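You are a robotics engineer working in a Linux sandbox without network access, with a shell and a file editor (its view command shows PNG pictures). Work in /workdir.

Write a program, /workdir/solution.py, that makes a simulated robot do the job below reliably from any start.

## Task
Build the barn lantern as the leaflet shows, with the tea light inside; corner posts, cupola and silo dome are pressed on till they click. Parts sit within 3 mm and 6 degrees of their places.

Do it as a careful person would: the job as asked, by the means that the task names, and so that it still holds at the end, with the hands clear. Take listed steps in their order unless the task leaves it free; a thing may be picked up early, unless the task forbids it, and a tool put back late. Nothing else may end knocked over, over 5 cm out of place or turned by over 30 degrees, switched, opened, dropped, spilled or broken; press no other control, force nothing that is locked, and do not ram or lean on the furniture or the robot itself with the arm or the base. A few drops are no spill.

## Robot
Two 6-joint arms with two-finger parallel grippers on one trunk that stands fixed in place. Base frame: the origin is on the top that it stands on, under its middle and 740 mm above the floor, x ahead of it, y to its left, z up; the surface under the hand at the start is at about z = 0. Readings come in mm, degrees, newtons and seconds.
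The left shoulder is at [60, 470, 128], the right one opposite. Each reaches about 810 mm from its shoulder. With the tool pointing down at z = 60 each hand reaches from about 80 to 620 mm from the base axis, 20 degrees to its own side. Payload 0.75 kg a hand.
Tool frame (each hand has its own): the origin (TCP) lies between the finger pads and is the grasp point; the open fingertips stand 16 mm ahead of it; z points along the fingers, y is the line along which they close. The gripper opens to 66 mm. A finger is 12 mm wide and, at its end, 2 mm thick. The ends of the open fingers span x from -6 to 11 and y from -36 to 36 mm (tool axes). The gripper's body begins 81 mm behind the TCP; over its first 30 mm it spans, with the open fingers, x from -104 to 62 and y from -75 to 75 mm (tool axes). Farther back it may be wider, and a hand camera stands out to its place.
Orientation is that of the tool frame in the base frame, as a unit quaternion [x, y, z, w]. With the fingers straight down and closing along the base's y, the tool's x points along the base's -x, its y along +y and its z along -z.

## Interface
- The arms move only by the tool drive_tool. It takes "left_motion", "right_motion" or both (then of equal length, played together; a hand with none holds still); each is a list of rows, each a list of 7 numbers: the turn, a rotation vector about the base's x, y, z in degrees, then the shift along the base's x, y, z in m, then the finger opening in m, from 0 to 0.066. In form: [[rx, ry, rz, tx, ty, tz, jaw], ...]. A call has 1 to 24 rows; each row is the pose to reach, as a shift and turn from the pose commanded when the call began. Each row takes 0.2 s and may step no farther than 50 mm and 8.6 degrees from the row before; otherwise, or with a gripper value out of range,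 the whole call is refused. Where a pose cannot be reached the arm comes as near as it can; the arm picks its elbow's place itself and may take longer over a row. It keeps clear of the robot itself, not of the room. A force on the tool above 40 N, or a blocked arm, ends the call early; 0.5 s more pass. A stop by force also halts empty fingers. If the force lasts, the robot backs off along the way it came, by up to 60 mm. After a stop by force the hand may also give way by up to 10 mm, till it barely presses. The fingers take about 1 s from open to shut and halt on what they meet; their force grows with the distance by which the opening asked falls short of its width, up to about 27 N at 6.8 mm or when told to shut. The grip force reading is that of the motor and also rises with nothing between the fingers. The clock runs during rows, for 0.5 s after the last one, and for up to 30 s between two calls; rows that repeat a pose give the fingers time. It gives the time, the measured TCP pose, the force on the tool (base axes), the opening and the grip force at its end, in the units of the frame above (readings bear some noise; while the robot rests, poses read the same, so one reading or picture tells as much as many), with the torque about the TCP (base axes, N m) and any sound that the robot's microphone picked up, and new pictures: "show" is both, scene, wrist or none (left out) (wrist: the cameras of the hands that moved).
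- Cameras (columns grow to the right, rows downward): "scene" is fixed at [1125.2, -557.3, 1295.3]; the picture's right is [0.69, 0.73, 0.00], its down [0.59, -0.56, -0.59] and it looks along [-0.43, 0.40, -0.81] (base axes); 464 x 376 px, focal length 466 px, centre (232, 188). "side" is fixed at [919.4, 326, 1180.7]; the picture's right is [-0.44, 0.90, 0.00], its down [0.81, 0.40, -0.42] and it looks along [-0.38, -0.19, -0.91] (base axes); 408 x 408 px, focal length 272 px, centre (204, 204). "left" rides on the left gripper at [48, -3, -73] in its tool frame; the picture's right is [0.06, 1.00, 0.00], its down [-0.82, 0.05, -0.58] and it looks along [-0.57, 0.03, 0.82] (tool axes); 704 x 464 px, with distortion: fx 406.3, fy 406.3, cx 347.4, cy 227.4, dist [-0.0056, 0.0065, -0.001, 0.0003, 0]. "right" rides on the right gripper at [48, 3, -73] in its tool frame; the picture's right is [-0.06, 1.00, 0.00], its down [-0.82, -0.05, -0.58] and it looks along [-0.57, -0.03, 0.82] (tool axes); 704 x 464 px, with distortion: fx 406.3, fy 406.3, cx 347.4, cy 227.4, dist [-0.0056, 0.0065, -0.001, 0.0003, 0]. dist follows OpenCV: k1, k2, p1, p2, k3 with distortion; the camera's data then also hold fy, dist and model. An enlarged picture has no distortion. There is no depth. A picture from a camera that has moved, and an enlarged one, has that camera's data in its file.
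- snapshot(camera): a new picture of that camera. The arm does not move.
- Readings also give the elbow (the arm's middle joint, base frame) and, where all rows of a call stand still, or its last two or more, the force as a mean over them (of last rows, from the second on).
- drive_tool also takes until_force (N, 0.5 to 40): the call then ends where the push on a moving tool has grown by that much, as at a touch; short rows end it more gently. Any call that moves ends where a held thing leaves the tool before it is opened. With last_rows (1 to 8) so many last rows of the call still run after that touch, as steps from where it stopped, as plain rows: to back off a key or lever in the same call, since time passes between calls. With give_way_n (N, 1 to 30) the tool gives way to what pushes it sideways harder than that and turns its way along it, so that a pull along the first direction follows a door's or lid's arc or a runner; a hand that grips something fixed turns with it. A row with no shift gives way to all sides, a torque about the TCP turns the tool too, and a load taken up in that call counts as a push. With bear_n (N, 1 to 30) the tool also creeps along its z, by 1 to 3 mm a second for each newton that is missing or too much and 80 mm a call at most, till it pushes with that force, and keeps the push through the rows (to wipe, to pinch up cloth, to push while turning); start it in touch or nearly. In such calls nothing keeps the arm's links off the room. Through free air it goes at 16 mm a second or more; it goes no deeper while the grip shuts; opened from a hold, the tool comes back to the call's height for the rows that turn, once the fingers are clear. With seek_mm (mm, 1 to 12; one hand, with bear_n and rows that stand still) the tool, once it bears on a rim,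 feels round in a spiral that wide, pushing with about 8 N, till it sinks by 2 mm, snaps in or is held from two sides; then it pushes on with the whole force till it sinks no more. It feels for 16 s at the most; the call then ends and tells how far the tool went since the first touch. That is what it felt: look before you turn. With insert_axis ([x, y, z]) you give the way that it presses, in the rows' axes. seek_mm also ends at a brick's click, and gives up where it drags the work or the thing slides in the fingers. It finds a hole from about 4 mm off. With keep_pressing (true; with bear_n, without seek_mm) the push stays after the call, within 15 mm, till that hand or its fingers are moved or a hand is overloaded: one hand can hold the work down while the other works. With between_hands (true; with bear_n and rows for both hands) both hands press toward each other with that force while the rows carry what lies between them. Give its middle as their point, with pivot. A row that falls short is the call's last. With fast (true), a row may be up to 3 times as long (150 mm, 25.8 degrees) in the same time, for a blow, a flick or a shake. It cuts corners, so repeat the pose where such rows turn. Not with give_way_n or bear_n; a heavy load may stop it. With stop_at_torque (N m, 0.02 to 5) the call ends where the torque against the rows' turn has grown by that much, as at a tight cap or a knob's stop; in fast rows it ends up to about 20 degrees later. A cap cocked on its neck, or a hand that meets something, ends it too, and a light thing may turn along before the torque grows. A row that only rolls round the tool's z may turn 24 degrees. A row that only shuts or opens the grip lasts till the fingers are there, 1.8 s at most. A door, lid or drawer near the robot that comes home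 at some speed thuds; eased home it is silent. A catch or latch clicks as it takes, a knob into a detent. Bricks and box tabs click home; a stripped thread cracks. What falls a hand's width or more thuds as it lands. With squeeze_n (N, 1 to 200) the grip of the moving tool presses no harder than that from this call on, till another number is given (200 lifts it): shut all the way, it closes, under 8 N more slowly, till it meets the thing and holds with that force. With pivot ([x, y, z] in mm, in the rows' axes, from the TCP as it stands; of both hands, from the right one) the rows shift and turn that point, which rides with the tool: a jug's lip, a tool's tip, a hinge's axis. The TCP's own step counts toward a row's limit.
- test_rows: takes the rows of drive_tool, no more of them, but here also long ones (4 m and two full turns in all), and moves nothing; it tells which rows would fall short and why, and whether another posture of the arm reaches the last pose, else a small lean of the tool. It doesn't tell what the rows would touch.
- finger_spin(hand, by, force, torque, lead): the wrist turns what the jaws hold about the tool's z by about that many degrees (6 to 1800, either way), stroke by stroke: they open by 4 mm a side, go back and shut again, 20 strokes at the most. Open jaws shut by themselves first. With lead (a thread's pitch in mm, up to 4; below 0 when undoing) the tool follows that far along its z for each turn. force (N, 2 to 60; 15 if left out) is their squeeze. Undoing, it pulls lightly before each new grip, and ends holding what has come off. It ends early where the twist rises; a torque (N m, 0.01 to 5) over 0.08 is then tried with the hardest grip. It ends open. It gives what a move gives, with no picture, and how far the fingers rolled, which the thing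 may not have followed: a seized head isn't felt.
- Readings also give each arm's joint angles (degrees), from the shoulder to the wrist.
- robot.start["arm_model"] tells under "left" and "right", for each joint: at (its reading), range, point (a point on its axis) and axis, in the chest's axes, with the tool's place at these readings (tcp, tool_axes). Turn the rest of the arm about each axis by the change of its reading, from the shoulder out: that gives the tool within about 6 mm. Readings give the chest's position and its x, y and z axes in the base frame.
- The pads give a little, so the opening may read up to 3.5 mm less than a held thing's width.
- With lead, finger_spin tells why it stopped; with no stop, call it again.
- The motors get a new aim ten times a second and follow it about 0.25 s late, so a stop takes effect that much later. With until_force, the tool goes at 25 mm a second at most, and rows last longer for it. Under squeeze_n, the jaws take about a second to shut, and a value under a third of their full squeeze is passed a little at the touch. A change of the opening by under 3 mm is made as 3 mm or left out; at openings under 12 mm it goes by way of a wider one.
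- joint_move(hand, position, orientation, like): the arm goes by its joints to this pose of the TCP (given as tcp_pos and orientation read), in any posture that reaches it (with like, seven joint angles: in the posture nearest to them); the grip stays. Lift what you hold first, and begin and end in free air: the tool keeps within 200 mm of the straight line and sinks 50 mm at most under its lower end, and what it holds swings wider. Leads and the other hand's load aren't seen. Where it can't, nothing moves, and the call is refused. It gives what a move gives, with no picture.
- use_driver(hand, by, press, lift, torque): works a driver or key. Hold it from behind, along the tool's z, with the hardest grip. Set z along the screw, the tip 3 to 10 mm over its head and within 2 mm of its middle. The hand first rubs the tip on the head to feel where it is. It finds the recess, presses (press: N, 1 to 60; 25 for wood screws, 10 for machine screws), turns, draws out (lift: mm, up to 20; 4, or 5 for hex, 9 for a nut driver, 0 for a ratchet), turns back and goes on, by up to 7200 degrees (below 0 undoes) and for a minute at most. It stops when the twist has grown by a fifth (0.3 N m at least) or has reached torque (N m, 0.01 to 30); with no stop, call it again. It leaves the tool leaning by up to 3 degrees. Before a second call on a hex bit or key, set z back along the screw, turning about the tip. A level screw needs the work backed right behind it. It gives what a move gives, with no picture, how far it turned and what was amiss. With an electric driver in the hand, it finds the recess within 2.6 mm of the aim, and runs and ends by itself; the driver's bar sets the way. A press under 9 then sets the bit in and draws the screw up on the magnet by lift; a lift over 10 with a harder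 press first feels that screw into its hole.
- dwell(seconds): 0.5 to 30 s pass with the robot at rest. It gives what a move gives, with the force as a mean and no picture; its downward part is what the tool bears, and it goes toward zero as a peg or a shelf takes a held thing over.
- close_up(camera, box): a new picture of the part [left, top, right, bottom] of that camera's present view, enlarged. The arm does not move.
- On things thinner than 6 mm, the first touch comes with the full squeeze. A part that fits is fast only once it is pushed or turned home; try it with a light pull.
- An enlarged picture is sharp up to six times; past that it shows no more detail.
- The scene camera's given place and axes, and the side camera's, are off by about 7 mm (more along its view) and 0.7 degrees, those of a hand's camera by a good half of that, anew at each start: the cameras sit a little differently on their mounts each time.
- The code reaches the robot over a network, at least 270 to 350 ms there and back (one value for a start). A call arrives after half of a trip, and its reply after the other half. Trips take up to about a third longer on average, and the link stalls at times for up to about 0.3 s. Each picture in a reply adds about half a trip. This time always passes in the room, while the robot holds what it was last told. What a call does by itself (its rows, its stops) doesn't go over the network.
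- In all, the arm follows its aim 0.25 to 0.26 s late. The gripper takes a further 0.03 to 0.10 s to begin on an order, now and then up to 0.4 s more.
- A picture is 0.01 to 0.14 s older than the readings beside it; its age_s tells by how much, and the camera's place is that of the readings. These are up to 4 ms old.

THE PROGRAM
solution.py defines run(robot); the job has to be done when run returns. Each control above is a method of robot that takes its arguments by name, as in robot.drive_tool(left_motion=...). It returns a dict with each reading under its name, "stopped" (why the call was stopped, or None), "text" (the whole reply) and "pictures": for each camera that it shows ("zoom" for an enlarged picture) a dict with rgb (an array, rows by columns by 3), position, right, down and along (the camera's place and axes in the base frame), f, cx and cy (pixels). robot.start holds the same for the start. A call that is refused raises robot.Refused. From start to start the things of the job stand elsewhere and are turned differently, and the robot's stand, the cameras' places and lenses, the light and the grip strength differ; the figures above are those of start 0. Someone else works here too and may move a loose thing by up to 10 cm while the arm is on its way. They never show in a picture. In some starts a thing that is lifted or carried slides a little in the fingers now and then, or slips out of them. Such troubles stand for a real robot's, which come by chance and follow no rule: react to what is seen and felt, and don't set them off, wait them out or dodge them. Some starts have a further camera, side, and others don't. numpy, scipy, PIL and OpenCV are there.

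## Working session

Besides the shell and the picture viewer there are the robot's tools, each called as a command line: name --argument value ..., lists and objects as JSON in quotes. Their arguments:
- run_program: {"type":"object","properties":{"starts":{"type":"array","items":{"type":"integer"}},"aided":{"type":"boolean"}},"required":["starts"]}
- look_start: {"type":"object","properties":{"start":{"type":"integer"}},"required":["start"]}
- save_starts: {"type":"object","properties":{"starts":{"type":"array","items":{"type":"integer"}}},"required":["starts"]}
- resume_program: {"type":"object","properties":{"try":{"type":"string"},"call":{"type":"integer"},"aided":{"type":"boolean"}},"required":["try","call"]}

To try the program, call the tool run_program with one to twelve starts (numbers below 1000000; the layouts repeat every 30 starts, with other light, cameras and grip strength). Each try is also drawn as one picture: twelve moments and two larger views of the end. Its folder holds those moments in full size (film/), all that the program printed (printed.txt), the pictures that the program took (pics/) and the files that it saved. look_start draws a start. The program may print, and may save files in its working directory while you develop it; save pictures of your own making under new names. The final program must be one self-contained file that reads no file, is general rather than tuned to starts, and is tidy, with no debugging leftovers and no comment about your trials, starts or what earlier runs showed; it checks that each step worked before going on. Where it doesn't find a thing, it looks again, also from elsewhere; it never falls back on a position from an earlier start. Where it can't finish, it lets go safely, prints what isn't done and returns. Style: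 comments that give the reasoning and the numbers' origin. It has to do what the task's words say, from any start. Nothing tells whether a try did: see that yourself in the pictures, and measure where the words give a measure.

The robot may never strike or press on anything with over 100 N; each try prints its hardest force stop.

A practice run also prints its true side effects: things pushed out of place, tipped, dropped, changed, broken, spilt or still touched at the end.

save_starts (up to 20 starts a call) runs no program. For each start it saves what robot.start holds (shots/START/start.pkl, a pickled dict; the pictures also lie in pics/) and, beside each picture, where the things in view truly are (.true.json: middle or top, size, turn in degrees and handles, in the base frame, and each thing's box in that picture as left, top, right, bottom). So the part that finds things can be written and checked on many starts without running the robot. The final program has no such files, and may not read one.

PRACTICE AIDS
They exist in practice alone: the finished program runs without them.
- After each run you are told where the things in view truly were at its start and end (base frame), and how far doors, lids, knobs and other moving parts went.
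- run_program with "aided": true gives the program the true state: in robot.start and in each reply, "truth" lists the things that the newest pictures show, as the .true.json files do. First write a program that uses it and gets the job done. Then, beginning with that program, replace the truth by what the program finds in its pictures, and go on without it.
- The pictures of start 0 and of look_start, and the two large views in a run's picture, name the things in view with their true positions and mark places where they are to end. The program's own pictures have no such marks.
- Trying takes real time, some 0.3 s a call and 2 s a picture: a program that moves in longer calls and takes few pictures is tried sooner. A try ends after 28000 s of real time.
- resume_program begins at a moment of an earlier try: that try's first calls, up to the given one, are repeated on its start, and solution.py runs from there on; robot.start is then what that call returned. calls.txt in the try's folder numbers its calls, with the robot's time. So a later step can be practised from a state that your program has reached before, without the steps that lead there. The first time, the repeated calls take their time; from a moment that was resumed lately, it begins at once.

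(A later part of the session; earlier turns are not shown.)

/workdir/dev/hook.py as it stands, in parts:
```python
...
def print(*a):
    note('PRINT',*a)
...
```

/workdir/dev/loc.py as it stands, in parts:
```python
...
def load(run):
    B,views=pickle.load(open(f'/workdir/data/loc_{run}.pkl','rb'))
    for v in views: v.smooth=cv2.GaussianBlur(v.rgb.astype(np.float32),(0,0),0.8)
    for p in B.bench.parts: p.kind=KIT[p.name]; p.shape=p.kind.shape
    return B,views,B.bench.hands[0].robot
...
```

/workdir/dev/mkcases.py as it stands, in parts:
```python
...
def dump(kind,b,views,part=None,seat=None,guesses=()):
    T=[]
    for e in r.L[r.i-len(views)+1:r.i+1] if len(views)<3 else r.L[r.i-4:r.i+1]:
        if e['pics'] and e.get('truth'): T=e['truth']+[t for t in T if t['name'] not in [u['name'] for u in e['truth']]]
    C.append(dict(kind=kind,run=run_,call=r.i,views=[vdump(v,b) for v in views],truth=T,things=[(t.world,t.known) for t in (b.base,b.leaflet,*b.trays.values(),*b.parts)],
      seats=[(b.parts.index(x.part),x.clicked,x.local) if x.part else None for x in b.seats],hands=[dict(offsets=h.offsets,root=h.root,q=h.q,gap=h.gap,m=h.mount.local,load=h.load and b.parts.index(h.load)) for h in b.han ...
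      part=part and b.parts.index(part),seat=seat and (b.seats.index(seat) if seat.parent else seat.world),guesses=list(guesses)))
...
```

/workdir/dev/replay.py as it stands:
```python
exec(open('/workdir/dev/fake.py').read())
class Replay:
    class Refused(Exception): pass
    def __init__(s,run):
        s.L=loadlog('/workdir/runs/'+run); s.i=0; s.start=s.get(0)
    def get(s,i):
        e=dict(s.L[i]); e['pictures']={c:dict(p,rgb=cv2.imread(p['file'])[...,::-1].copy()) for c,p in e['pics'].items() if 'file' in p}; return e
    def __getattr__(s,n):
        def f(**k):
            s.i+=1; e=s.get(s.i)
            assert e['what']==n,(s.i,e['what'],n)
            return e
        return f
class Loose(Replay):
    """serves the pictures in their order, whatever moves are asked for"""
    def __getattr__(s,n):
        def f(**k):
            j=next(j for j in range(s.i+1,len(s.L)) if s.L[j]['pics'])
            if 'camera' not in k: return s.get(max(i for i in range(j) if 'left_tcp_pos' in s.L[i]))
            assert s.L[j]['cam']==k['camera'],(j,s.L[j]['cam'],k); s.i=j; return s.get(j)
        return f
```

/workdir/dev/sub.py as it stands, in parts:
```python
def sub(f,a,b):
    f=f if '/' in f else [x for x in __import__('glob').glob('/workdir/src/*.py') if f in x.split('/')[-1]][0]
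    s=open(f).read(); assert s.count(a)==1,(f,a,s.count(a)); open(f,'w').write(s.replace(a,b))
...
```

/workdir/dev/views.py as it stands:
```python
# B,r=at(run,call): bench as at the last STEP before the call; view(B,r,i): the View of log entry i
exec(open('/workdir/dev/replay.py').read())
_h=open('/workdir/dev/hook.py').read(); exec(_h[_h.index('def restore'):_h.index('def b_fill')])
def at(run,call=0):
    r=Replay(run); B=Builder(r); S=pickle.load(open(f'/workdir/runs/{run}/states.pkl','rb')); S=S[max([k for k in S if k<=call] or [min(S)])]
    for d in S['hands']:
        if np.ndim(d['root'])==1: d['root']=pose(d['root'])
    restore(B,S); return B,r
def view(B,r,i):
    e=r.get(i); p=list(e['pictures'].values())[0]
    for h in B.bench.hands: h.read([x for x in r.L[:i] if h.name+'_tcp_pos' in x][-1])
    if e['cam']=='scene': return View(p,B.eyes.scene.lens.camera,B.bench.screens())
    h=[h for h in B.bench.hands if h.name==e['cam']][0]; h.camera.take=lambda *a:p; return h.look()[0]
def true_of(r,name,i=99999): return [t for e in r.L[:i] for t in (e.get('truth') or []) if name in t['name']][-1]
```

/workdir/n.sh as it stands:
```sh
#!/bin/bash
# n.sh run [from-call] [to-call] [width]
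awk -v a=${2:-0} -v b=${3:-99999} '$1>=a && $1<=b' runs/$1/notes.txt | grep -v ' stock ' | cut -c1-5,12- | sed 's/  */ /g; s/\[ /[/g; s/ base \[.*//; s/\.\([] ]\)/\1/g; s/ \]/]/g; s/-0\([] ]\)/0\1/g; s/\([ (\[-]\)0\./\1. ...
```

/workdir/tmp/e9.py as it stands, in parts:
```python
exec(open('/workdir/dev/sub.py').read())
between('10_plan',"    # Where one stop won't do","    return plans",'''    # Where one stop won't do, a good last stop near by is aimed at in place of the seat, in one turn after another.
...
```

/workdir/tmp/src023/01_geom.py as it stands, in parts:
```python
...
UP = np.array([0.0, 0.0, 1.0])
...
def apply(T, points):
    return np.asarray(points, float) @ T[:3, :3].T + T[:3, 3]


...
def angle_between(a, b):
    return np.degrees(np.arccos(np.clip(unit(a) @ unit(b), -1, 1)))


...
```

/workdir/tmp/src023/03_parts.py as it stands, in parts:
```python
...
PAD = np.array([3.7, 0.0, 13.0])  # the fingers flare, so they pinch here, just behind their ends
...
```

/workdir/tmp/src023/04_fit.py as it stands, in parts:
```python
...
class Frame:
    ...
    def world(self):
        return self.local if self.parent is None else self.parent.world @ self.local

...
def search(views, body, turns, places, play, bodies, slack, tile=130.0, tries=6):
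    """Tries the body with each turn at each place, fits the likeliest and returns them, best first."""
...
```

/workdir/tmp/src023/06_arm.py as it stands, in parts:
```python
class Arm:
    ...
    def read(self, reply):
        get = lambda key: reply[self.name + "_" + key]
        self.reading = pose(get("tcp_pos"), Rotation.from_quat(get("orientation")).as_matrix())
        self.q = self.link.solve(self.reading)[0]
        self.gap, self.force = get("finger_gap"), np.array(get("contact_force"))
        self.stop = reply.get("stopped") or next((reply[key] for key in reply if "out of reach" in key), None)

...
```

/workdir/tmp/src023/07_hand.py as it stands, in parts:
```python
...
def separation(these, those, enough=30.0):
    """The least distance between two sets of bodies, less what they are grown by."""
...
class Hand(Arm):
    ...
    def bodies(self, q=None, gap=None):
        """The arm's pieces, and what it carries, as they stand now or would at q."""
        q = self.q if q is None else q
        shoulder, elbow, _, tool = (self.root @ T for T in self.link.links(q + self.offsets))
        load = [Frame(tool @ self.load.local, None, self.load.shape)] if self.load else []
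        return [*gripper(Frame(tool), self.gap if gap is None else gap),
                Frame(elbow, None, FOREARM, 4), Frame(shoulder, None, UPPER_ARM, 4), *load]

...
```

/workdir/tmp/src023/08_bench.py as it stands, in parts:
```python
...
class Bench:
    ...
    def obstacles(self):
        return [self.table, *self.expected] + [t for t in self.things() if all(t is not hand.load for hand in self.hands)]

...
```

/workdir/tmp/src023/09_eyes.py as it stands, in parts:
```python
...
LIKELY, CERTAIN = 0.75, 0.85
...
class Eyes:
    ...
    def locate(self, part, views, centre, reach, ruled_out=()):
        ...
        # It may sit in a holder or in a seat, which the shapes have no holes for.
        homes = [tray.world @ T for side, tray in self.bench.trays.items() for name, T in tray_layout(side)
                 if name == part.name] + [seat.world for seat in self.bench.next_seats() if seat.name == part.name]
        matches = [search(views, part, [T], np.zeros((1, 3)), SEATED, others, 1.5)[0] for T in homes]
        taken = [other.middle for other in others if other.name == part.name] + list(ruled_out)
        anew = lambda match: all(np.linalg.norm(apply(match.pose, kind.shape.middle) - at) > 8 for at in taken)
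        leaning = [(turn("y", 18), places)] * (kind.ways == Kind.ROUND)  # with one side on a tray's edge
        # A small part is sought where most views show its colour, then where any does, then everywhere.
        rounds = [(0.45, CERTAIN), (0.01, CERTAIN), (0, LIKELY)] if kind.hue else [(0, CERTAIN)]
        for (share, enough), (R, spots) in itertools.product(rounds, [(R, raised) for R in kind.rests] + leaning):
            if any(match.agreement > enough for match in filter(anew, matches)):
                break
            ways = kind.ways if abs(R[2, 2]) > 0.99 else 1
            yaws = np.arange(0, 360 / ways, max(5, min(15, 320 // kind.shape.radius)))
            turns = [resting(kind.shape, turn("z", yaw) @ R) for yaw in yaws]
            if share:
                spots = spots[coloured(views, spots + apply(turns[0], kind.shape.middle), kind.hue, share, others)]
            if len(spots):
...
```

```bash
cd /workdir && cat src/03_parts.py
```

```text
# ----------------------------------------------------------------------------
# The kit and the robot as shapes. All sizes were measured in enlarged pictures.
# A part's origin is the middle of its foot.
# ----------------------------------------------------------------------------

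YARD = 14.3                # height of the base's top
FELT = 8.0                 # height of a tray's top
BARN = -28.0               # the barn's middle on the base, along x
HOLES = oblong(84, 92, BARN)
SILO_AT, FENCE_AT = (62, 22), (62, -48)


def base_shape():
    s = Shape()
    corners = np.roll(oblong(184, 124), 2, 0)
    outline = np.vstack([circle(6, x, y, 12)[np.arange(3 * i, 3 * i + 4) % 12] for i, (x, y) in enumerate(corners)])
    s.prism(outline, 0, YARD, drawn=False)
    for figure in [outline, circle(19.7, BARN), circle(21.7, *SILO_AT), oblong(57, 4.8, *FENCE_AT),
                   *[oblong(10.6, 10.6, *hole) for hole in HOLES]]:
        s.paint(figure, shift(0, 0, YARD))
    return s.finish(10)


def tea_light_shape():
    s = Shape()
    s.lathe((18, 0), (19, 1.4), (19, 16.3), (17.8, 17.5), crease=False)
    s.lathe((2.2, 17.5), (4.4, 23), (3, 30), (0.4, 37), crease=False)
    s.ring(18.7, 16.7)
    return s.finish()


def post_shape():
    s = Shape()
    s.loft((oblong(7.6, 7.6), 0), (oblong(10, 10), 2), (oblong(10, 10), 8.5))
    s.loft((oblong(8.6, 8.6), 8.5), (oblong(8.6, 8.6), 69.5), (oblong(5.6, 5.6), 72.5))
    rib, tip = span(2.4, 7, 2.4, 7), span(3.9, 7, 3.9, 7)
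    for yaw in (0, 90, 180, 270):
        s.loft((rib, 8.5), (rib, 69.5), (tip, 72.5), T=turn("z", yaw))
    return s.finish()


def side_wall_shape():
    s = Shape()
    s.board(mirrored([(39.8, 0), (41.3, 3), (41.3, 64)]), figures=[oblong(22, 24, x, 38) for x in (-18, 18)])
    return s.finish()


def gable_shape(door):
    s = Shape()
    wall, gable = [(35.8, 0), (37.3, 3), (37.3, 64.5)], [(48.8, 64.5), (48.8, 66.3), (34, 90), (0, 104)]
    s.board(mirrored(wall + gable), [mirrored(wall), mirrored(gable)], [circle(11, 0, 76), door])
    return s.finish()


def roof_shape():
    s = Shape()
    edge = np.array([(0, 45.3), (34, 31.3), (54.3, 0), (56.7, 1.6), (36, 33.7), (0, 48.5)])
    slabs = [edge[i] * (side, 1) for i in ([0, 1, 4, 5], [1, 2, 3, 4]) for side in (-1, 1)]
    s.board(mirrored(edge), slabs, half=59)
    for side, y, i in itertools.product((-1, 1), (-56, 56), (3, 4)):  # where the white trim ends
        (x0, z0), (x1, z1) = edge[i], edge[i + 1]
        normal = unit((side * (z1 - z0), 0, x0 - x1))
        s.draw((side * x0, y, z0), (side * x1, y, z1), normal, normal, True)
    s.prism(oblong(24, 24), 43.6, 60.5)
    s.lathe((4, 60.5), (4, 67.5), (3, 69))
    return s.finish(7)


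def cupola_shape():
    s = Shape()
    s.lathe((11, 0), (11, 15))
    s.lathe((14, 15), (14, 16.5), (2, 25))
    s.lathe((1.5, 25), (1.5, 35.2), (0.3, 37.2), crease=False)
    for z in (4, 5, 7, 8, 10, 11):
        s.ring(11.15, z)
    return s.finish(4)


def vane_shape():
    s = Shape()
    a = np.radians(np.linspace(-166, 166, 25))
    body = np.c_[5.4 + 17 * np.cos(a), 21.5 + 8.5 * np.sin(a)]
    tail = np.array([body[-1], (-22.3, 29.3), (-19.6, 21.5), (-22.3, 13.7), body[0]])
    s.board(np.vstack([body, tail[1:4]]), [body, tail], [circle(1.6, 15.6, 23.5, 12)])
    s.lathe((5, 0), (5, 13))
    return s.finish(4)


def silo_shape():
    s = Shape()
    s.lathe((20, 0), (21, 1.5), (21, 92.2))
    s.lathe((10, 92.2), (10, 97.7), (8.5, 99.2))
    for z, edge in itertools.product((21, 37, 53, 69, 85), (-0.7, 0.7)):
        s.ring(21.2, z + edge)
    return s.finish(6)


def dome_shape():
    s = Shape()
    s.lathe((22.2, 0), *[(22.2 * np.cos(a), 9 + 14 * np.sin(a)) for a in np.radians(np.arange(0, 89, 11))],
            crease=False)
    return s.finish()


def fence_shape():
    s = Shape()
    pickets = [(x + dx, z) for x in (24.5, 14.7, 4.9)
               for dx, z in ((3.5, 31), (3.5, 35), (0, 39), (-3.5, 35), (-3.5, 31))]
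    foot = [(26.8, 0), (28, 2)]
    s.board(mirrored(foot + pickets[1:]), [mirrored(foot + [(28, 35), (24.5, 39)])],
            [oblong(3, height, x, z) for x in steps(19.6, 9.8) for height, z in ((6.2, 13), (7.3, 23.5))])
    return s.finish()


def tray_layout(side):
    """What stands in the holders of the left (1) or the right (-1) tray, and where."""
    things = [("side wall", 35, -67), ("rear wall" if side > 0 else "door wall", -5, 60),
              ("post", 105, 38), ("post", 105, 93)] + [("fence", -40, -72)] * (side > 0)
    return [(name, flat(x, side * y, FELT, 90)) for name, x, y in things]


def tray_shape(side):
    s = Shape()
    s.prism(oblong(290, 260), 0, FELT, drawn=False)
    s.paint(oblong(284, 254), shift(0, 0, FELT))
    for name, T in tray_layout(side):
        if name == "post":
            s.prism(oblong(26, 26), 0, 9, T=T)
        else:
            for y in (-6, 6):
                s.prism(oblong(42 if name in ("side wall", "fence") else 64, 7, 0, y), 0, 11.5, T=T)
    if side > 0:
        s.prism(oblong(3, 3, -105, -25), FELT, FELT + 12, drawn=False)  # a pin meant for the vane
    return s.finish(20)


def leaflet_shape():
    """An A3 sheet that leans back from the origin; a row of steps and the dark plan view are drawn."""
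    s = Shape()
    s.loft((span(-190, 2, -210, 210), 0), (span(-160, -150, -210, 210), 265), drawn=False)
    for figure in span(-210, 210, 0, 299), span(-200, 200, 93, 180), span(70, 168, 10, 78):
        s.paint(figure, shift(0, 0, 4) @ turn("y", 60) @ turn("z", 90))
    return s.finish(20)


def finger_shape(side):
    """A finger whose tip lies against the plane y = 0. Only the wedge at its end is drawn."""
    s = Shape()
    tip, neck, bulge, root = [(span(*box) * (1, side), z) for box, z in (
        ((-1.3, 8.7, -0.1, 1.45), 16), ((-13.6, 15.3, 3.3, 16.7), -18),
        ((-24, 31, 5, 26), -46), ((-18, 24, 6, 27), -72))]
    s.loft(tip, neck, crease=False)
    s.lines = s.lines[s.lines[:, [2, 5]].max(1) > 0]
    s.loft(neck, bulge, root, drawn=False)
    return s.finish(6)


def blocks(*boxes, spacing=16):
    s = Shape()
    for *outline, low, high in boxes:
        s.prism(span(*outline), low, high, drawn=False)
    return s.finish(spacing)


FINGERS = {side: finger_shape(side) for side in (-1, 1)}
# The rail in two steps, the motor, the wrist, the camera, and a bracket opposite.
PALM = blocks((-20, 23, -77, 77, -90, -68), (-34, 32, -77, 77, -101, -87), (-41, 16, -32, 32, -135, -100),
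              (-38, 38, -38, 38, -225, -135), (30, 63, -24, 24, -93, -70), (-111, -40, -26, 26, -140, -95))
FOREARM = blocks((-25, 75, -45, 45, -45, 45), (75, 160, -22, 22, -22, 22), (160, 316, -30, 30, -28, 28))
UPPER_ARM = blocks((60, 306, -25, 25, -5, 72))
PAD = np.array([3.7, 0.0, 13.0])  # the fingers flare, so they pinch here, just behind their ends


# A place on a part where the fingers can pinch it: the turn of their closing line from its y, its width
# there, a cost, and how much farther than usual the fingers reach past it. Deep is better, as parts may slide.
Pinch = collections.namedtuple("Pinch", "at yaw width cost depth", defaults=(0, 0))
Grasp = collections.namedtuple("Grasp", "tool width opening")  # the tool's pose in the part's frame


class Kind:
    """One sort of part: its shape, how it is pinched, how it may lie and how it goes into its seat.

    ways: in so many turns about its upright it fits alike. entry: how deep it goes in.
    falls: the turns from upright in which it can come to rest. hue: a strong colour at its middle.
    clicks: for a part that is pressed on, the height at which the fingertips press it and their gap.
    """
    ROUND = 24

    def __init__(self, shape, ways, entry, pinches, falls, stands=True, clicks=None, hue=None):
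        self.shape, self.ways, self.entry = shape, ways, entry
        self.stands, self.clicks, self.hue = stands, clicks, hue
        self.rests = [np.eye(4)] + [turn(axis, degrees) for axis, degrees in falls]
        self.spins = np.array([turn("z", 360 * i / ways) for i in range(ways)])
        # One row for each way of holding it; the poses in a row differ by turns that leave the part alike.
        rows = [(flat(*at, yaw + flip) @ turn("y", 180 - slant) @ pose(depth * UP - PAD), width, cost, slant)
                for at, yaw, width, cost, depth in pinches for flip in (0, 180)[:1 + ways % 2] for slant in steps(140, 5)]
        tools, self.widths, self.costs, self.slants = map(np.array, zip(*rows))
        self.tools = self.spins @ tools[:, None]

    def grasp(self, row, way):
        return Grasp(self.tools[row, way], self.widths[row], min(1.1 * self.widths[row] + 14, 66))


def board_kind(shape, entry, deep, shallow, aside):
    pinches = [Pinch((0, 0, deep), 0, 4)] + [Pinch((x, 0, shallow), 0, 4, 0.5 + abs(x) / 40) for x in (0, -aside, aside)]
    return Kind(shape, 2, entry, pinches, [("x", 90)], stands=False)


KIT = {
    # The base is pinched by the rims between its recesses and its edge.
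    "base": Kind(base_shape(), 1, 0, [Pinch((62, 55.9, 12.5), 0, 24.3), Pinch((90.9, 22, 12.5), 90, 14.3),
                                      Pinch((BARN, 43.9, 12.5), 0, 48.3), Pinch((BARN, -43.9, 12.5), 0, 48.3)], []),
    "tea light": Kind(tea_light_shape(), Kind.ROUND, 8,
                      [Pinch((0, 0, 13.5), 0, 38), Pinch((0, 0, 15.5), 0, 38, 0.4), Pinch((0, 0, 24.5), 0, 8.8, 1.5)],
                      [("y", 90), ("y", 133)], hue=38),
    "post": Kind(post_shape(), 4, 8.5, [Pinch((0, 0, 56), 0, 14), Pinch((0, 0, 62), 0, 14, 0.5)], [("y", 89)],
                 stands=False, clicks=(72.5, 0)),
    "side wall": board_kind(side_wall_shape(), 64, 50, 57, 15),
    "rear wall": board_kind(gable_shape(span(-19, 19, 10, 48)), 64, 91, 81, 20),
    "door wall": board_kind(gable_shape(span(-19.5, 19.5, 0, 45.5)), 64, 91, 81, 20),
    "roof": Kind(roof_shape(), 2, 12,
                 [Pinch((0, 0, 51), 90, 24), Pinch((0, 0, 54), 90, 24, 0.6), Pinch((0, 0, 54.5), 0, 24, 0.7)],
                 [("x", 90), ("y", 123), ("y", 135)]),
    "cupola": Kind(cupola_shape(), Kind.ROUND, 8.5, [Pinch((0, 0, 14.5), 0, 28, 0, 4), Pinch((0, 0, 13.5), 0, 28, 0.4)],
                   [("y", 78), ("y", 124)], clicks=(21.5, 14)),
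    # The fish is pinched by its flanks, or from nose to tail. Lying, it offers only its hub,
    # so that pinch is forgiven some of the cost of the flat hand which it needs.
    "vane": Kind(vane_shape(), 1, 12.5,
                 [Pinch((3, 0, 21), 0, 4), Pinch((0, 0, 23), 0, 4, 0.3), Pinch((0, 0, 21.5), 90, 44.5, 1, 8),
                  Pinch((0, 0, 5.5), 90, 10, -1.5)], [("x", 98), ("x", -98)], hue=207),
    "silo": Kind(silo_shape(), Kind.ROUND, 8, [Pinch((0, 0, 76), 0, 42), Pinch((0, 0, 62), 0, 42, 0.3, 6)], [("y", 90)]),
    "dome": Kind(dome_shape(), Kind.ROUND, 7, [Pinch((0, 0, z), 0, 44.4, (z - 5.5) / 5) for z in (5.5, 7, 8.5)],
                 [("y", 180)], clicks=(22.3, 14)),
    "fence": board_kind(fence_shape(), 8, 23, 25, 14),
}

# The leaflet's steps in their order: for each part, what it sits on and where in that thing's frame.
LEAFLET = [
    [("tea light", "base", shift(BARN, 0, YARD - 8))],
    [("post", "base", shift(*hole, YARD - 8.5)) for hole in HOLES],
    [("side wall", "base", flat(BARN + x, 0, YARD, 90)) for x in (-42, 42)],
    [("rear wall", "base", shift(BARN, 46, YARD)), ("door wall", "base", shift(BARN, -46, YARD))],
    [("roof", "base", shift(BARN, 0, 73))],
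    [("cupola", "roof", shift(0, 0, 60.5))],
    [("vane", "cupola", flat(0, 0, 24.8, 180))],
    [("silo", "base", shift(*SILO_AT, YARD - 8))],
    [("dome", "silo", shift(0, 0, 92.2))],
    [("fence", "base", shift(*FENCE_AT, YARD - 8))],
]
```

```bash
cd /workdir && ./n.sh 023_start11 135 500 230 | awk 'NR<26 || NR>95' | cut -c1-230; echo; ./n.sh 023_start35 855 1010 220; echo; ./n.sh 023_start18 850 900 250
```

```text
 138 base at [392 27 7] 83 chg [.4 -.9 .8 -.1 -.4 -.7] err [-6.1 2.2 .1] tilt 0/0
 145 gauge tea light ag .90 v4 t2 chg [0 -.8 0 -.5 .2 1.9] err [-6.1 2.4 -.5] tilt 1/0
 145 CARRY tea light right cost .51 slant 10 from [568 -132 27] to [389 -1 25] 
 157 picked tea light gap 35.40 off [2.8 -1.9 4.8]
 169 gauge tea light ag .91 v6 t7 chg [-3.1 -.3 -5.1 -1.1 -.1 -.1] err [-6.1 2.5 .3] tilt 1/1 seat [2.6 -1.8 29.5 .9 -.6 0]
 174 gauge tea light ag .93 v4 t2 chg [-.2 0 -.2 .3 -.3 2.4] err [-5.8 1.9 0] tilt 0/1 seat [-1.5 -.8 11.2 -.3 0 0]
 181 sink (.3 .6 10.9) (.3 1.0 10.3) (-.5 .0 8.9) (-.0 -.0 7.5) (.3 .5 4.7) (.0 .6 3.9) f8
 185 sink (.0 .6 3.9) (.1 .8 3.8 p1) (-.1 .5 3.8 p3) (-.2 .5 3.8 p5) (-.2 .6 3.7 p7) f7
 189 gauge tea light ag .87 v4 t2 chg [-.1 -.3 -.1 .3 0 -1.1] err [-6.3 2 .7] tilt 0/0 seat [.5 -.2 3.9 -.4 .1 0]
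 200 gauge tea light ag .93 v6 t2 chg [.1 .7 .5 -.7 .1 -1.3] err [-5.9 2.3 .6] tilt 0/1 seat [-.1 -.6 20.8 .3 -.2 0]
 205 gauge tea light ag .92 v4 t2 chg [0 -.2 -.3 -.1 -.2 -1.2] err [-6.1 2.1 0] tilt 0/0 seat [-1.4 -1.5 12.2 0 0 0]
 211 sink (-.4 -.6 10.6) (-.7 -.8 8.1) (-.2 -1.1 5.8) (-.7 .3 4.2) (-.5 .2 3.8) f4
 215 sink (-.5 .2 3.8) (-.5 .1 3.8 p1) (-.1 .5 3.7 p3) (-.1 .5 3.7 p5) (-.1 .6 3.6 p7) f8
 219 gauge tea light ag .90 v4 t2 chg [-.2 -.1 .1 .3 -.1 .4] err [-6.5 2.3 .7] tilt 0/1 seat [1 -.2 3.9 -.3 -.1 0]
 228 gauge tea light ag .91 v6 t2 chg [.1 .3 .1 0 .2 .9] err [-6.5 2.3 -.3] tilt 0/0 seat [.9 0 20.9 .1 .4 0]
 233 gauge tea light ag .92 v4 t2 chg [.2 0 .1 .2 -.2 .5] err [-6.6 1.9 .4] tilt 0/0 seat [.5 -.1 12.6 -.3 -.2 0]
 241 sink (.2 .3 11.2) (-.6 -.5 6.0) (1.0 .0 5.4) (.9 -.3 5.3) (-.2 -.7 3.4 p1) f4
 245 sink (-.2 -.7 3.4) (.2 -.0 3.3 p1) (.5 .3 3.3 p3) (.4 .3 3.2 p5) (.3 .2 3.2 p7) f7
 249 gauge tea light ag .91 v4 t2 chg [.2 0 .1 .2 -.8 1.4] err [-6.6 2 .3] tilt 1/0 seat [-.2 -.7 3.5 -.5 -.8 0]
 249 PRINT Setback: the tea light doesn't go into its seat.
 258 base at [391 26 7] 83 chg [-1.3 .4 0 0 0 0] err [-6.2 2.1 .1] tilt 0/0
 270 gauge tea light ag .91 v6 t2 chg [-.4 -.1 -.2 -.2 1.2 -.5] err [-5.8 2.1 -.2] tilt 2/1 seat [-1.9 .4 21 .8 1.4 0]
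 275 gauge tea light ag .94 v4 t2 chg [-.2 -.1 -.2 -.1 -.2 -1] err [-5.8 2.7 .6] tilt 0/0 seat [-.8 -.5 12.8 .1 .1 0]
 283 sink (-.7 -.8 10.5) (.2 .3 8.0) (1.0 .1 6.0) (.5 -1.0 5.5) (-.3 -.7 5.0) (.0 -.0 3.9 p1) f2
 287 sink (.0 -.0 3.9) (.6 .6 3.9 p1) (.6 .4 3.8 p3) (.4 .3 3.6 p5) (.4 .4 3.6 p7) f10

 860 gauge vane ag .87 v4 t2 chg [-.4 .6 .1 .4 .7 -.4] err [-.2 -2.7 -.1] tilt 0/0
 860 CARRY vane left cost 1.35 slant 10 from [317 251 15] to [368 26 173] 
 868 picked vane gap 40.60 off [1 -1.1 .9]
 883 gauge vane FAILED ag .56 v6 t6 chg [0 0 0 0 0 0] err [.2 -2.2 -4.8] tilt 0/10 seat [-.3 .1 30.1 0 .1 -.2]
 883 PRINT Setback: the vane is not to be seen in the fingers.
 894 base at [372 52 7] 81 chg [-.2 .2 0 0 0 .2] err [-.4 -3.5 .1] tilt 0/0
 909 gauge vane FAILED ag .46 v6 t7 chg [0 0 0 0 0 0] err [.2 -2.1 -5.2] tilt 0/11 seat [1.4 .4 25.7 0 0 -.1]
 909 PRINT Setback: the vane is not to be seen in the fingers.
 922 gauge vane ag .90 v6 t6 chg [.5 2.3 -4.9 -10.8 .8 -2.3] err [-.4 -3.3 .7] tilt 11/11 seat [3.4 -.5 30 .9 -11 .4]
 935 gauge vane ag .89 v6 t2 chg [-.1 -.1 0 .1 .2 -.1] err [-.4 -3.5 .8] tilt 0/1 seat [-1.7 -.7 24.8 .2 0 .1]
 940 gauge vane ag .90 v4 t2 chg [.1 -.1 -.1 -.1 -.3 0] err [-.2 -2.9 .1] tilt 1/1 seat [-1 0 15.2 -.1 -.2 .1]
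 946 sink (.2 -.4 14.8) (.4 -1.0 13.2) (-1.4 -.6 10.4) (-.1 -1.4 8.2) (1.1 -.2 5.4) f3
 951 sink (1.1 -.2 5.4) (.7 -1.3 3.4) (.4 -.7 1.4) (1.4 -.4 .4) (1.4 -.5 .4) (1.4 -.6 .4 p1) f11
 955 gauge vane ag .89 v4 t2 chg [.2 0 -.2 -.1 .1 0] err [0 -3.1 .4] tilt 0/1 seat [-.4 -1.1 .5 -.1 0 0]
 958 STEP vane 1
 970 gauge vane ag .87 v4 t2 chg [.2 -.2 -.2 -.2 .1 -.6] err [.3 -3.5 .2] tilt 0/0
 970 CARRY vane left cost 1.37 slant 15 from [318 250 15] to [368 25 173] 
 983 picked vane gap 41.40 off [-.2 .5 -.1]
 998 gauge vane ag .88 v6 t2 chg [.7 1.1 -2.1 -6.2 .1 -1.6] err [-1 -3.7 .1] tilt 6/6 seat [3.4 1.2 27 .2 -6.2 .1]
1003 gauge vane ag .88 v4 t2 chg [-.1 .1 .2 -.7 -.1 -.2] err [-.5 -4.1 .7] tilt 1/0 seat [.6 -.8 17 .2 -.3 0]
1006 sink (-.2 .0 14.5) (.6 .9 11.5) (.3 .6 7.6) f1

 857 gauge cupola ag .92 v4 t2 chg [.1 0 0 0 -.2 .1] err [4.9 -3.4 .1] tilt 77/77
 857 CARRY cupola left cost 4.07 slant 75 from [275 330 14] to [330 450 23] DETOUR
 878 STOP stopped in row 1 (left hand): the force on the tool passed its limit at 40 N (the readings are from after the stop); the commanded pose is now the measured one
 878 PRINT Setback: the left arm has stopped: stopped in row 1 (left hand): the force on the tool passed its limit at 40 N (the readings are from after the stop); the commanded pose is now the measured one.
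 881 STEP cupola 1
 891 gauge cupola ag .96 v4 t2 chg [-.1 .2 0 -.2 -1.4 .3] err [4.8 -3.3 .1] tilt 77/77
 891 CARRY cupola left cost 4.06 slant 75 from [275 330 14] to [330 450 23] DETOUR
```

```bash
cd /workdir && cat > dev/calls.py <<'E'
import sys
exec(open('/workdir/dev/views.py').read())
run_,a,z,hn=sys.argv[1],int(sys.argv[2]),int(sys.argv[3]),sys.argv[4]
B,r=at(run_,a); h=[h for h in B.bench.hands if h.name==hn][0]
for i in range(a,z+1):
    e=r.L[i]
    if hn+'_tcp_pos' in e and not e['cam']:
        h.read(e); rows=e['args'].get(hn+'_motion')
        near=sorted((round(separation([b],[t],15),1),n,getattr(t,'name','table')) for b,n in zip(h.bodies(),'f f palm fore upper'.split()) for t in B.bench.obstacles())[:3]
        print(i,len(rows) if rows else e['what'],apply(h.tool,PAD).round(1),'q',h.q.round(1),'f',h.force,'gap',h.gap,*['%s/%s %.1f'%(n,t,d) for d,n,t in near])
E
export OMP_NUM_THREADS=1; python3 dev/calls.py 023_start11 146 158 right | sed 's/  */ /g'; python3 dev/calls.py 023_start18 858 879 left | sed 's/  */ /g';  ./n.sh 023_start18 891 960 200
```

```text
146 1 [ 552.8 -190. 92.2] q [ 19.7 39.7 57.2 27.6 75.4 -44.9] f [-5.8 -1.5 -0.1] gap 55.7 f/base 15.0 f/base 15.0 f/cupola 15.0
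147 14 [ 562.9 -132.6 71.9] q [34. 50.4 37.6 -1.4 80. 7.3] f [-3.6 -1.3 1.3] gap 55.7 f/base 15.0 f/base 15.0 f/cupola 15.0
150 8 [ 565.1 -130.9 42.4] q [34. 52. 40.2 -1.2 76.1 7.3] f [2.3 2. 4.8] gap 55.7 f/tea light 11.9 f/tea light 12.6 f/base 15.0
151 1 [ 564.1 -132.5 39.6] q [33.9 52. 40.7 -1.3 76. 7.5] f [16.1 10.6 -1.5] gap 55.7 f/tea light 10.6 f/tea light 10.6 f/base 15.0
152 5 [ 567.3 -129.9 23.2] q [34. 53.6 40.8 -1.3 74.1 7.3] f [-5.3 -4.3 1.3] gap 55.7 f/tea light 7.6 f/tea light 9.7 f/tray 11.1
153 1 [ 567.8 -130.6 20.6] q [33.9 53.8 40.8 -1.3 73.9 7.5] f [4.6 4. 3.7] gap 55.7 f/tea light 8.4 f/tray 8.5 f/tea light 8.9
154 1 [ 568.2 -132.2 26.9] q [33.7 53.8 39.7 -1.2 75.4 7.2] f [-12.9 -7.3 -1.3] gap 55.7 f/tea light 7.3 f/tea light 10.0 f/tray 14.6
155 1 [ 568.4 -132.2 27.4] q [33.7 53.6 39.9 -1.2 75.2 7.4] f [ 0.5 -1.4 -1.4] gap 55.7 f/tea light 7.1 f/tea light 10.2 f/base 15.0
156 1 [ 568.6 -132.2 21.5] q [33.8 53.7 41. -1.5 73.9 7.4] f [4.6 2. 3.2] gap 55.7 f/tea light 7.1 f/tray 9.6 f/tea light 10.3
157 1 [ 567. -134.1 16.3] q [33.8 54.2 40.9 -1.6 74.4 7.4] f [-6.5 -4.8 0.7] gap 35.4 f/tea light -4.0 f/tea light 1.2 f/tray 3.9
158 6 [ 565.9 -133.7 36.1] q [33.8 53.7 38. -1.4 77.9 7. ] f [-2.2 -0.2 -5.9] gap 35.4 f/tea light 6.0 f/tea light 6.1 f/side wall 14.9
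858 1 [332.9 376.8 61.8] q [ 5.3 16. 114.5 -31.7 89. -148.9] f [ 0.4 -0.9 3.7] gap 45.0 f/base 15.0 f/base 15.0 f/cupola 15.0
859 24 [314.7 352.9 85.8] q [ -7.2 6.8 114.6 -21.1 85.8 -70.2] f [ 8.3 -0.3 -1. ] gap 45.0 f/base 15.0 f/base 15.0 f/cupola 15.0
860 24 [306.7 335.3 103.2] q [-20.6 -1.3 115.4 -9.8 80.3 13. ] f [ 8.4 -2.8 0.7] gap 45.0 f/base 15.0 f/base 15.0 f/cupola 15.0
861 20 [288.4 330.3 57.9] q [-29.3 1.5 121.3 -2.5 72.9 70.7] f [-4. 3.1 0.6] gap 45.0 f/base 15.0 f/base 15.0 f/cupola 15.0
864 7 [281.1 332.6 32.6] q [-29.7 3.3 124.9 -2.6 67.6 70.5] f [ 1.2 -0.4 2.8] gap 45.0 f/cupola 10.8 f/cupola 13.0 f/base 15.0
865 6 [278. 334.2 17. ] q [-29.9 4.6 127. -2.5 63.9 70.5] f [ 3.3 1.6 16.4] gap 44.2 f/tray 0.5 f/cupola 6.1 f/table 8.1
866 1 [278. 334.1 17. ] q [-29.9 4.6 127. -2.5 63.9 70.5] f [-1.4 1.2 17.4] gap 44.2 f/tray 0.5 f/cupola 6.1 f/table 8.1
867 1 [278.1 334.1 17. ] q [-29.8 4.6 127. -2.7 63.8 70.6] f [ 2.2 0.5 18.2] gap 44.2 f/tray 0.5 f/cupola 6.1 f/table 8.1
868 1 [278.3 334. 16.8] q [-29.8 4.6 127. -2.7 63.8 70.6] f [ 2.3 1.3 23.8] gap 43.7 f/tray 0.4 f/cupola 5.7 f/table 8.0
869 1 [278.3 334. 16.7] q [-29.8 4.6 127.1 -2.6 63.6 70.6] f [ 4.2 1.4 24.9] gap 43.7 f/tray 0.3 f/cupola 5.6 f/table 8.0
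870 1 [278.3 334. 16.6] q [-29.7 4.5 127.2 -2.8 63.5 70.8] f [-0.7 2.2 28.6] gap 43.7 f/tray 0.3 f/cupola 5.6 f/table 7.9
871 1 [278.2 334. 16.6] q [-29.7 4.4 127.2 -2.8 63.4 70.8] f [ 0.1 3.3 28.4] gap 43.9 f/tray 0.2 f/cupola 5.8 f/table 7.9
872 1 [278. 333.9 16.7] q [-29.7 4.4 127.2 -2.8 63.5 70.5] f [-0.6 3. 29.9] gap 44.2 f/tray 0.3 f/cupola 6.0 f/table 8.0
873 1 [278. 333.9 16.7] q [-29.7 4.4 127.2 -2.8 63.4 70.5] f [ 0.4 2.5 31.8] gap 44.2 f/tray 0.3 f/cupola 6.0 f/table 8.0
874 1 [278. 333.9 16.7] q [-29.7 4.4 127.2 -2.8 63.4 70.5] f [ 1.7 0.7 33.1] gap 44.2 f/tray 0.3 f/cupola 6.0 f/table 8.0
875 1 [278. 333.9 16.7] q [-29.8 4.5 127.2 -2.8 63.6 70.6] f [-1.2 4.5 32.7] gap 44.2 f/tray 0.3 f/cupola 6.0 f/table 7.9
876 1 [278.1 333.9 16.6] q [-29.7 4.4 127.2 -2.8 63.4 70.7] f [-1.4 5.2 35. ] gap 43.9 f/tray 0.2 f/cupola 5.7 f/table 7.9
877 1 [277.8 333.7 16.7] q [-29.9 4.4 127.2 -2.8 63.5 70. ] f [-1.1 5.8 35.4] gap 44.2 f/tray 0.3 f/cupola 6.2 f/table 7.9
878 1 [277.9 333.4 16.7] q [-29.7 4.5 127.2 -3. 63.5 70.4] f [ 0. -0.2 4.5] gap 44.2 f/tray 0.3 f/cupola 6.1 f/table 7.9
879 24 [349.4 474.2 231.7] q [ 2. -12.9 100.8 -0.6 93.3 23.3] f [-1.2 0. -4. ] gap 45.0 f/base 15.0 f/base 15.0 f/cupola 15.0
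 891 gauge cupola ag .96 v4 t2 chg [-.1 .2 0 -.2 -1.4 .3] err [4.8 -3.3 .1] tilt 77/77
 891 CARRY cupola left cost 4.06 slant 75 from [275 330 14] to [330 450 23] DETOUR
 901 picked cupola gap 26.50 off [1.3 -.5 1.2]
 908 gauge cupola ag .95 v3 t2 chg [-1 .1 -1.2 -1.3 .9 1] err [6.1 -3.1 -.3] tilt 79/79 seat [-22.6 .3 5.9 1.3 1 0]
 913 gauge cupola ag .95 v4 t2 chg [.1 .1 -.3 -.1 0 -.1] err [5.1 -3.6 .4] tilt 78/78 seat [-11.5 .5 2.6 .1 .1 0]
 916 sink (.1 .5 11.8) (-.2 .5 8.4) (-.2 .3 4.9) (-.9 .5 1.4) f3
 919 sink (-.9 .5 1.4) (-1.0 .7 -.0) (1.2 .4 -.3) (1.3 .4 -.3 p1) f14
 923 gauge cupola ag .95 v4 t7 chg [.4 0 -.9 0 9.9 0] err [5.7 -3.9 .3] tilt 87/87 seat [-2.4 .2 1.8 .2 9.4 0]
 934 gauge cupola ag .91 v4 t7 chg [-3.7 6.3 -.5 1.5 -8.5 5.4] err [5.6 -3.4 .2] tilt 79/79
 934 CARRY cupola left cost 2.63 slant 40 from [329 457 22] to [361 55 152] 
 942 picked cupola gap 26.50 off [0 -.9 1.6]
 955 gauge cupola ag .95 v6 t2 chg [.3 .1 -2 .2 -.8 .6] err [2.8 -4.3 -.2] tilt 1/1 seat [1.3 -.2 25.1 -.3 .7 0]
 960 gauge cupola ag .95 v4 t2 chg [.1 -.2 .1 .2 .1 .4] err [2.8 -4.2 -.3] tilt 0/0 seat [.5 -.5 11.6 .1 -.5 0]
```

```bash
cd /workdir && cat runs/02[123]_*/notes.txt | grep picked | sed 's/.*picked //' | python3 -c "
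import sys,re,numpy as np
R=[(l.split(' gap')[0],np.array(re.search(r'\[(.*)\]',l).group(1).split(),float)) for l in sys.stdin]
A=np.array([a for _,a in R]); print(len(A),A.mean(0),A.std(0))
for n,a in R:
    if np.hypot(a[0],a[2])>3.2: print(n,a)
"
python3 - <<'E'
import pickle,glob,numpy as np
for f in sorted(glob.glob('/workdir/runs/023_*/log.pkl')):
    L=pickle.load(open(f,'rb')); Z=[]
    for i,e in enumerate(L[:-1]):
        for h in 'left','right':
            if e['what']=='drive_tool' and len(e['args'].get(h+'_motion',[]))>6: Z.append(e[h+'_contact_force'])
    Z=np.array(Z); print(f[14:26],len(Z),np.percentile(Z[:,2],[0,1,50,99,100]).round(1),np.percentile(np.linalg.norm(Z,axis=1),[50,99,100]).round(1))
E
```

```text
372 [0.16236559 0.03548387 0.34112903] [0.87730207 0.75457674 1.14666502]
post [-4.  -1.  -3.8]
side wall [1.1 0.9 3.8]
tea light [-0. -0.  4.]
tea light [-2.2  0.2 -3.9]
tea light [ 0.4 -3.4  3.7]
side wall [-2.9  1.6 -3.3]
side wall [-2.3  1.3 -2.9]
tea light [ 2.8 -1.9  4.8]
dome [-0.  -0.   4.5]
dome [-0.1  0.8 -3.8]
side wall [ 1.  -0.7  3.9]
post [1.3 0.3 3.4]
post [-1.7  0.6 -3.2]
door wall [-0.4  1.8 -4.3]
023_start11/ 284 [-9.7 -8.1  1.6  5.5  8.4] [ 9.4 23.4 26.3]
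023_start17/ 259 [-7.3 -6.9  1.1  6.4  8.3] [ 9.2 23.1 24.3]
023_start18/ 274 [-9.1 -7.5  1.4  6.8 10.2] [ 8.9 21.5 24.7]
023_start3/l 261 [-9.3 -7.1  1.   5.2  5.8] [ 8.5 22.2 22.9]
023_start30/ 270 [-8.4 -6.6  1.   5.6  8.5] [ 9.2 21.7 22.1]
023_start35/ 280 [-10.4  -7.2   0.7   4.7   6.1] [ 8.9 21.2 23.1]
023_start37/ 266 [-9.  -7.8  0.9  5.5  6.9] [ 9.2 22.2 23.8]
023_start9/l 245 [-8.4 -7.3  1.5  5.4  6. ] [ 8.5 21.8 23. ]
```

```bash
cd /workdir && cat dev/loc.py dev/cache.py dev/bench.py | cut -c1-300; ls data data/cases
```

```text
import sys,resource
exec(open('/workdir/dev/views.py').read())
def load(run):
    B,views=pickle.load(open(f'/workdir/data/loc_{run}.pkl','rb'))
    for v in views: v.smooth=cv2.GaussianBlur(v.rgb.astype(np.float32),(0,0),0.8)
    for p in B.bench.parts: p.kind=KIT[p.name]; p.shape=p.kind.shape
    return B,views,B.bench.hands[0].robot
Replay.__setstate__=lambda s,d:s.__dict__.update(d)
def err(B,r,p):
    T=[np.array(t['centre']) for e in r.L for t in e.get('truth') or [] if NAMES.get(t['name'])==p.name]
    return min(np.linalg.norm(p.middle-B.bench.base.middle+true_of(r,'base',5)['centre']-t) for t in T) if T else -1
if __name__=='__main__' and not os.environ.get('LIB'):
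  for run in sys.argv[1:]:
    B,views,r=load(run); out=[]
    for p in sorted(B.bench.parts,key=lambda p:-p.shape.radius):
        if not p.known:
            t=time.process_time(); x=B.eyes.locate(p,views,(470,0),(280,620)); e=err(B,r,p)
            out.append('%s %.2f %.0fs%s'%(p.name[:4],x,time.process_time()-t,' BAD%.0f'%e if e>4 else ''))
    print(run,'|'.join(out),'%dMB'%(resource.getrusage(0).ru_maxrss//1000),flush=True)
    for v in views: v.maps={}; v.smooth=None
    pickle.dump((B,views),open(f'/workdir/data/loc_{run}b.pkl','wb'))
# pickles the builder and the survey views at the first locate
import sys,resource
exec(open('/workdir/dev/views.py').read())
class Done(Exception): pass
def g(s,p,views,*a):
    for v in views: v.maps={}; v.smooth=None
    r.L=[{k:e.get(k) for k in ('truth',)} for e in r.L[:r.i+1]]
    pickle.dump((B,views),open(f'/workdir/data/loc_{run}.pkl','wb')); raise Done
Eyes.locate=g
for run in sys.argv[1:]:
    t=time.process_time(); r=Loose(run); B=Builder(r)
    try: B.prepare()
    except Done: print(run,'ok',[p.name for p in B.bench.parts if not p.known and not p.kind.stands],end=' ')
    except Exception as e: print(run,repr(e)[:100],end=' ')
    print('%.0fs %dMB'%(time.process_time()-t,resource.getrusage(0).ru_maxrss//1000),flush=True)
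# bench.py tag pattern: runs gauge on the saved cases
exec(open('/workdir/dev/cases.py').read())
import inspect as _insp, multiprocessing as mp
SH=[]; _ag=agreement
def agreement(*a):
    SH.append((a[1:],_ag(*a))); return SH[-1][1]
def one(c):
    B,V,part,seat=setup(c); b=B.bench; t=time.process_time(); SH.clear(); e0=relerr(c,b,part); b0=b.base.world
    try:
        if 'guesses' in _insp.signature(Eyes.gauge).parameters: r=B.eyes.gauge(V,part,seat,c['guesses'])
        else: r=B.eyes.gauge(V,part,seat)
    except Setback as e: r='EXC'
    t=time.process_time()-t; e=relerr(c,b,part); db=untwist(inv(b0)@b.base.world)[[0,1,5]]; rel=untwist(inv(seat.world)@seat.alike(part.world))
    rep=fit(V,[part]+b.lantern(),{part:(.001,)*6},b.things(),(.6,))
    return dict(run=c['run'][9:],call=c['call'],name=part.name,held=part.parent is not None,nv=len(V),r=r,e0=e0,e=e,db=db,t=t,ag=_ag(rep,part),n=tally(rep,[part])[0],al=_ag(rep,*b.lantern()),nl=tally(rep,b.lantern())[0],rel=rel)
def line(o): return '%2s %4d %-9s %s v%d %-5s ag %.2f n%4d lan %.2f n%4d e0 %s e %s base %s z %.1f %.0fs'%(o['run'],o['call'],o['name'],'H' if o['held'] else '-',o['nv'],o['r'],o['ag'],o['n'],o['al'],o['nl'],o['e0'].round(0),o['e'].round(1),o['db'].round(1),o['rel'][2],o['t'])
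if __name__=='__main__':
    C=[c for c in cases(sys.argv[2]) if c['kind']=='gauge' and c['seat'] is not None and np.ndim(c['seat'])==0]
    if len(sys.argv)>3: C=[c for c in C if eval(sys.argv[3],dict(c,name=_B.bench.parts[c['part']].name))]
    with mp.Pool(2) as p: O=p.map(one,C,4)
    pickle.dump(O,open(f'/workdir/tmp/bench_{sys.argv[1]}.pkl','wb'))
    E=np.array([o['e'] for o in O]); print(len(O),'cases, cpu %.0f'%sum(o['t'] for o in O),'median',np.nanmedian(np.abs(E),0))
    for o in O:
        if not o['r'] or o['r']=='EXC' or np.abs(o['e']).max()>2.4 or o['al']<.7 or len(O)<25: print(' '.join(line(o).split()))
data:
cal0.pkl
cal1.pkl
cal_019_start1.pkl
cal_019_start10.pkl
cal_019_start11.pkl
cal_019_start12.pkl
cal_019_start13.pkl
cal_019_start2.pkl
cal_019_start3.pkl
cal_019_start4.pkl
cal_019_start6.pkl
cal_019_start8.pkl
cal_019_start9.pkl
cases
loc_019_start1.pkl
loc_019_start10.pkl
loc_019_start10b.pkl
loc_019_start11.pkl
loc_019_start11b.pkl
loc_019_start12.pkl
loc_019_start12b.pkl
loc_019_start13.pkl
loc_019_start13b.pkl
loc_019_start1b.pkl
loc_019_start2.pkl
loc_019_start2b.pkl
loc_019_start3.pkl
loc_019_start3b.pkl
loc_019_start4.pkl
loc_019_start4b.pkl
loc_019_start6.pkl
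loc_019_start6b.pkl
loc_019_start8.pkl
loc_019_start8b.pkl
loc_019_start9.pkl
loc_019_start9b.pkl
m1
m2
m3
stance_0.pkl
stance_1.pkl
stance_13.pkl
stance_16.pkl
stance_3.pkl
stance_4.pkl
stance_6.pkl
stance_8.pkl
steps0.pkl
steps2.pkl

data/cases:
021_start1.pkl
021_start13.pkl
021_start14.pkl
021_start15.pkl
021_start16.pkl
021_start19.pkl
021_start4.pkl
021_start6.pkl
```

```bash
cd /workdir && for r in runs/02[23]_*; do echo -n "${r#runs/}: "; awk '/ STEP /{exit} / locate | gauge |SEEK/' $r/notes.txt | python3 -c "
import sys,re
o=[]
for l in sys.stdin:
    w=l.split()
    if 'SEEK' in l: o.append('SEEK'); continue
    t=re.search(r'tilt (\S+)',l); a=re.search(r' (\d\.\d\d) ',l[12:])
    o.append('%s%s %s %s'%('g:'*(w[2]=='gauge'),w[3][:4],a.group(1)[1:],t.group(1) if t else '-'))
print(' | '.join(o))"; done
export OMP_NUM_THREADS=1; (python3 dev/cache.py 022_start{4,6,13,14,16,19} 023_start3 & python3 dev/cache.py 023_start{9,11,17,18,30,35,37}; wait)
```

```text
022_start13: roof .92 0/0 | silo .92 0/0 | vane .89 1/0 | tea .95 19/20 | dome .89 5/15 | cupo .89 75/77
022_start14: roof .94 0/0 | silo .91 0/0 | vane .91 1/0 | tea .92 0/0 | dome .81 1/0 | cupo .87 75/77 | g:dome .95 0/0
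022_start16: roof .93 0/0 | silo .92 89/90 | vane .87 100/99 | tea .95 1/0 | dome .88 14/0 | cupo .76 75/77 | g:cupo .91 77/77
022_start19: roof .95 0/0 | silo .91 0/0 | vane .82 1/0 | tea .93 1/0 | dome .79 0/0 | cupo .89 76/77 | g:vane .85 0/0 | g:dome .90 0/0
022_start4: roof .90 0/0 | silo .90 0/0 | vane .84 1/0 | tea .90 1/0 | dome .80 1/0 | cupo .86 75/75 | g:vane .77 1/0 | g:dome .91 0/0
022_start6: roof .93 0/0 | silo .86 0/0 | vane .91 99/99 | tea .95 0/0 | dome .87 6/17 | cupo .94 74/77
023_start11: roof .89 0/0 | silo .89 1/0 | vane .92 1/0 | tea .93 1/0 | dome .83 2/0 | cupo .94 73/77 | g:dome .96 0/0
023_start17: roof .85 0/0 | silo .90 1/0 | vane .91 1/0 | tea .95 16/18 | dome .78 1/0 | cupo .95 74/77 | g:roof .96 0/0 | g:dome .93 1/0
023_start18: roof .82 0/0 | silo .91 1/0 | vane .90 1/0 | tea .92 1/0 | dome .80 178/17 | cupo .85 76/77 | g:roof .92 0/0 | g:dome .58 178/17 | SEEK | dome .86 173/17 | g:dome .61 173/17 | dome .86 12/17 | g:dome .97 17/17 | g:cupo .95 77/77
023_start3: roof .86 0/0 | silo .90 1/0 | vane .90 1/0 | tea .94 0/0 | dome .75 2/0 | cupo .80 77/77 | g:dome .96 1/0 | g:cupo .93 77/77
023_start30: roof .92 0/0 | silo .90 0/0 | vane .76 1/0 | tea .92 1/0 | dome .89 15/0 | cupo .90 74/78 | g:vane .87 0/0
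023_start35: roof .89 0/0 | silo .90 1/0 | vane .85 1/0 | tea .95 1/0 | dome .85 19/21 | cupo .91 75/77 | g:dome .97 21/21
023_start37: roof .85 0/0 | silo .88 0/0 | vane .89 1/0 | tea .94 1/0 | dome .88 172/17 | cupo .86 74/79
023_start9: roof .92 4/4 | silo .88 1/0 | vane .88 1/0 | tea .94 0/0 | dome .85 2/16 | cupo .86 77/79 | g:dome .74 17/16
022_start4 ok [] 18s 227MB
023_start9 ok [] 19s 222MB
022_start6 ok [] 19s 242MB
023_start11 ok [] 20s 245MB
022_start13 ok [] 20s 258MB
023_start17 ok [] 19s 255MB
022_start14 ok [] 21s 270MB
023_start18 ok [] 21s 267MB
022_start16 ok [] 20s 281MB
023_start30 ok [] 20s 278MB
022_start19 ok [] 19s 292MB
023_start35 ok [] 20s 290MB
023_start3 ok [] 20s 304MB
023_start37 ok [] 21s 304MB
```

```bash
cd /workdir && python3 - <<'E'
exec(open('dev/sub.py').read())
sub('src/09_eyes.py','''        rounds = [(0.45, CERTAIN), (0.01, CERTAIN), (0, LIKELY)] if kind.hue else [(0, CERTAIN)]
''','''        # The dome has much the same outline whichever way it lies, so for plain parts every way is tried.
        rounds = [(0.45, CERTAIN), (0.01, CERTAIN), (0, LIKELY)] if kind.hue else [(0, 1)]
''')
s=open('dev/loc.py').read()
s=s.replace("' BAD%.0f'%e if e>4 else ''))","' BAD%.0f'%e if e>4 else '')+' t%.0f'%angle_between(p.world[:3,2],UP))").replace("    pickle.dump((B,views),open(f'/workdir/data/loc_{run}b.pkl','wb'))","")
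open('dev/loc.py','w').write(s)
E
export OMP_NUM_THREADS=1; (python3 dev/loc.py 022_start{4,6,13,14,16,19} 023_start3 & python3 dev/loc.py 023_start{9,11,17,18,30,35,37}; wait)
```

```text
022_start4 roof 0.90 54s t0|silo 0.90 37s t0|vane 0.84 4s t1|tea  0.90 3s t1|dome 0.80 13s t1|cupo 0.86 30s t75 320MB
023_start9 roof 0.92 58s t4|silo 0.88 40s t1|vane 0.88 5s t1|tea  0.94 2s t0|dome 0.85 13s t2|cupo 0.86 32s t77 316MB
022_start6 roof 0.93 56s t0|silo 0.86 40s t0|vane 0.91 2s t99|tea  0.95 3s t0|dome 0.92 14s t16|cupo 0.94 31s t74 341MB
023_start11 roof 0.89 59s t0|silo 0.89 41s t1|vane 0.92 1s t1|tea  0.93 3s t1|dome 0.83 13s t2|cupo 0.94 33s t73 340MB
022_start13 roof 0.92 60s BAD6 t0|silo 0.92 39s BAD6 t0|vane 0.89 3s BAD7 t1|tea  0.95 2s t19|dome 0.92 13s BAD6 t15|cupo 0.89 31s BAD4 t75 343MB
023_start17 roof 0.85 61s t0|silo 0.90 40s t1|vane 0.91 1s t1|tea  0.95 3s t16|dome 0.78 13s t1|cupo 0.95 31s t74 369MB
Still running in the background as job /tmp/bash_jobs.1000/c0d91fc51cfc (pid 11365).
```

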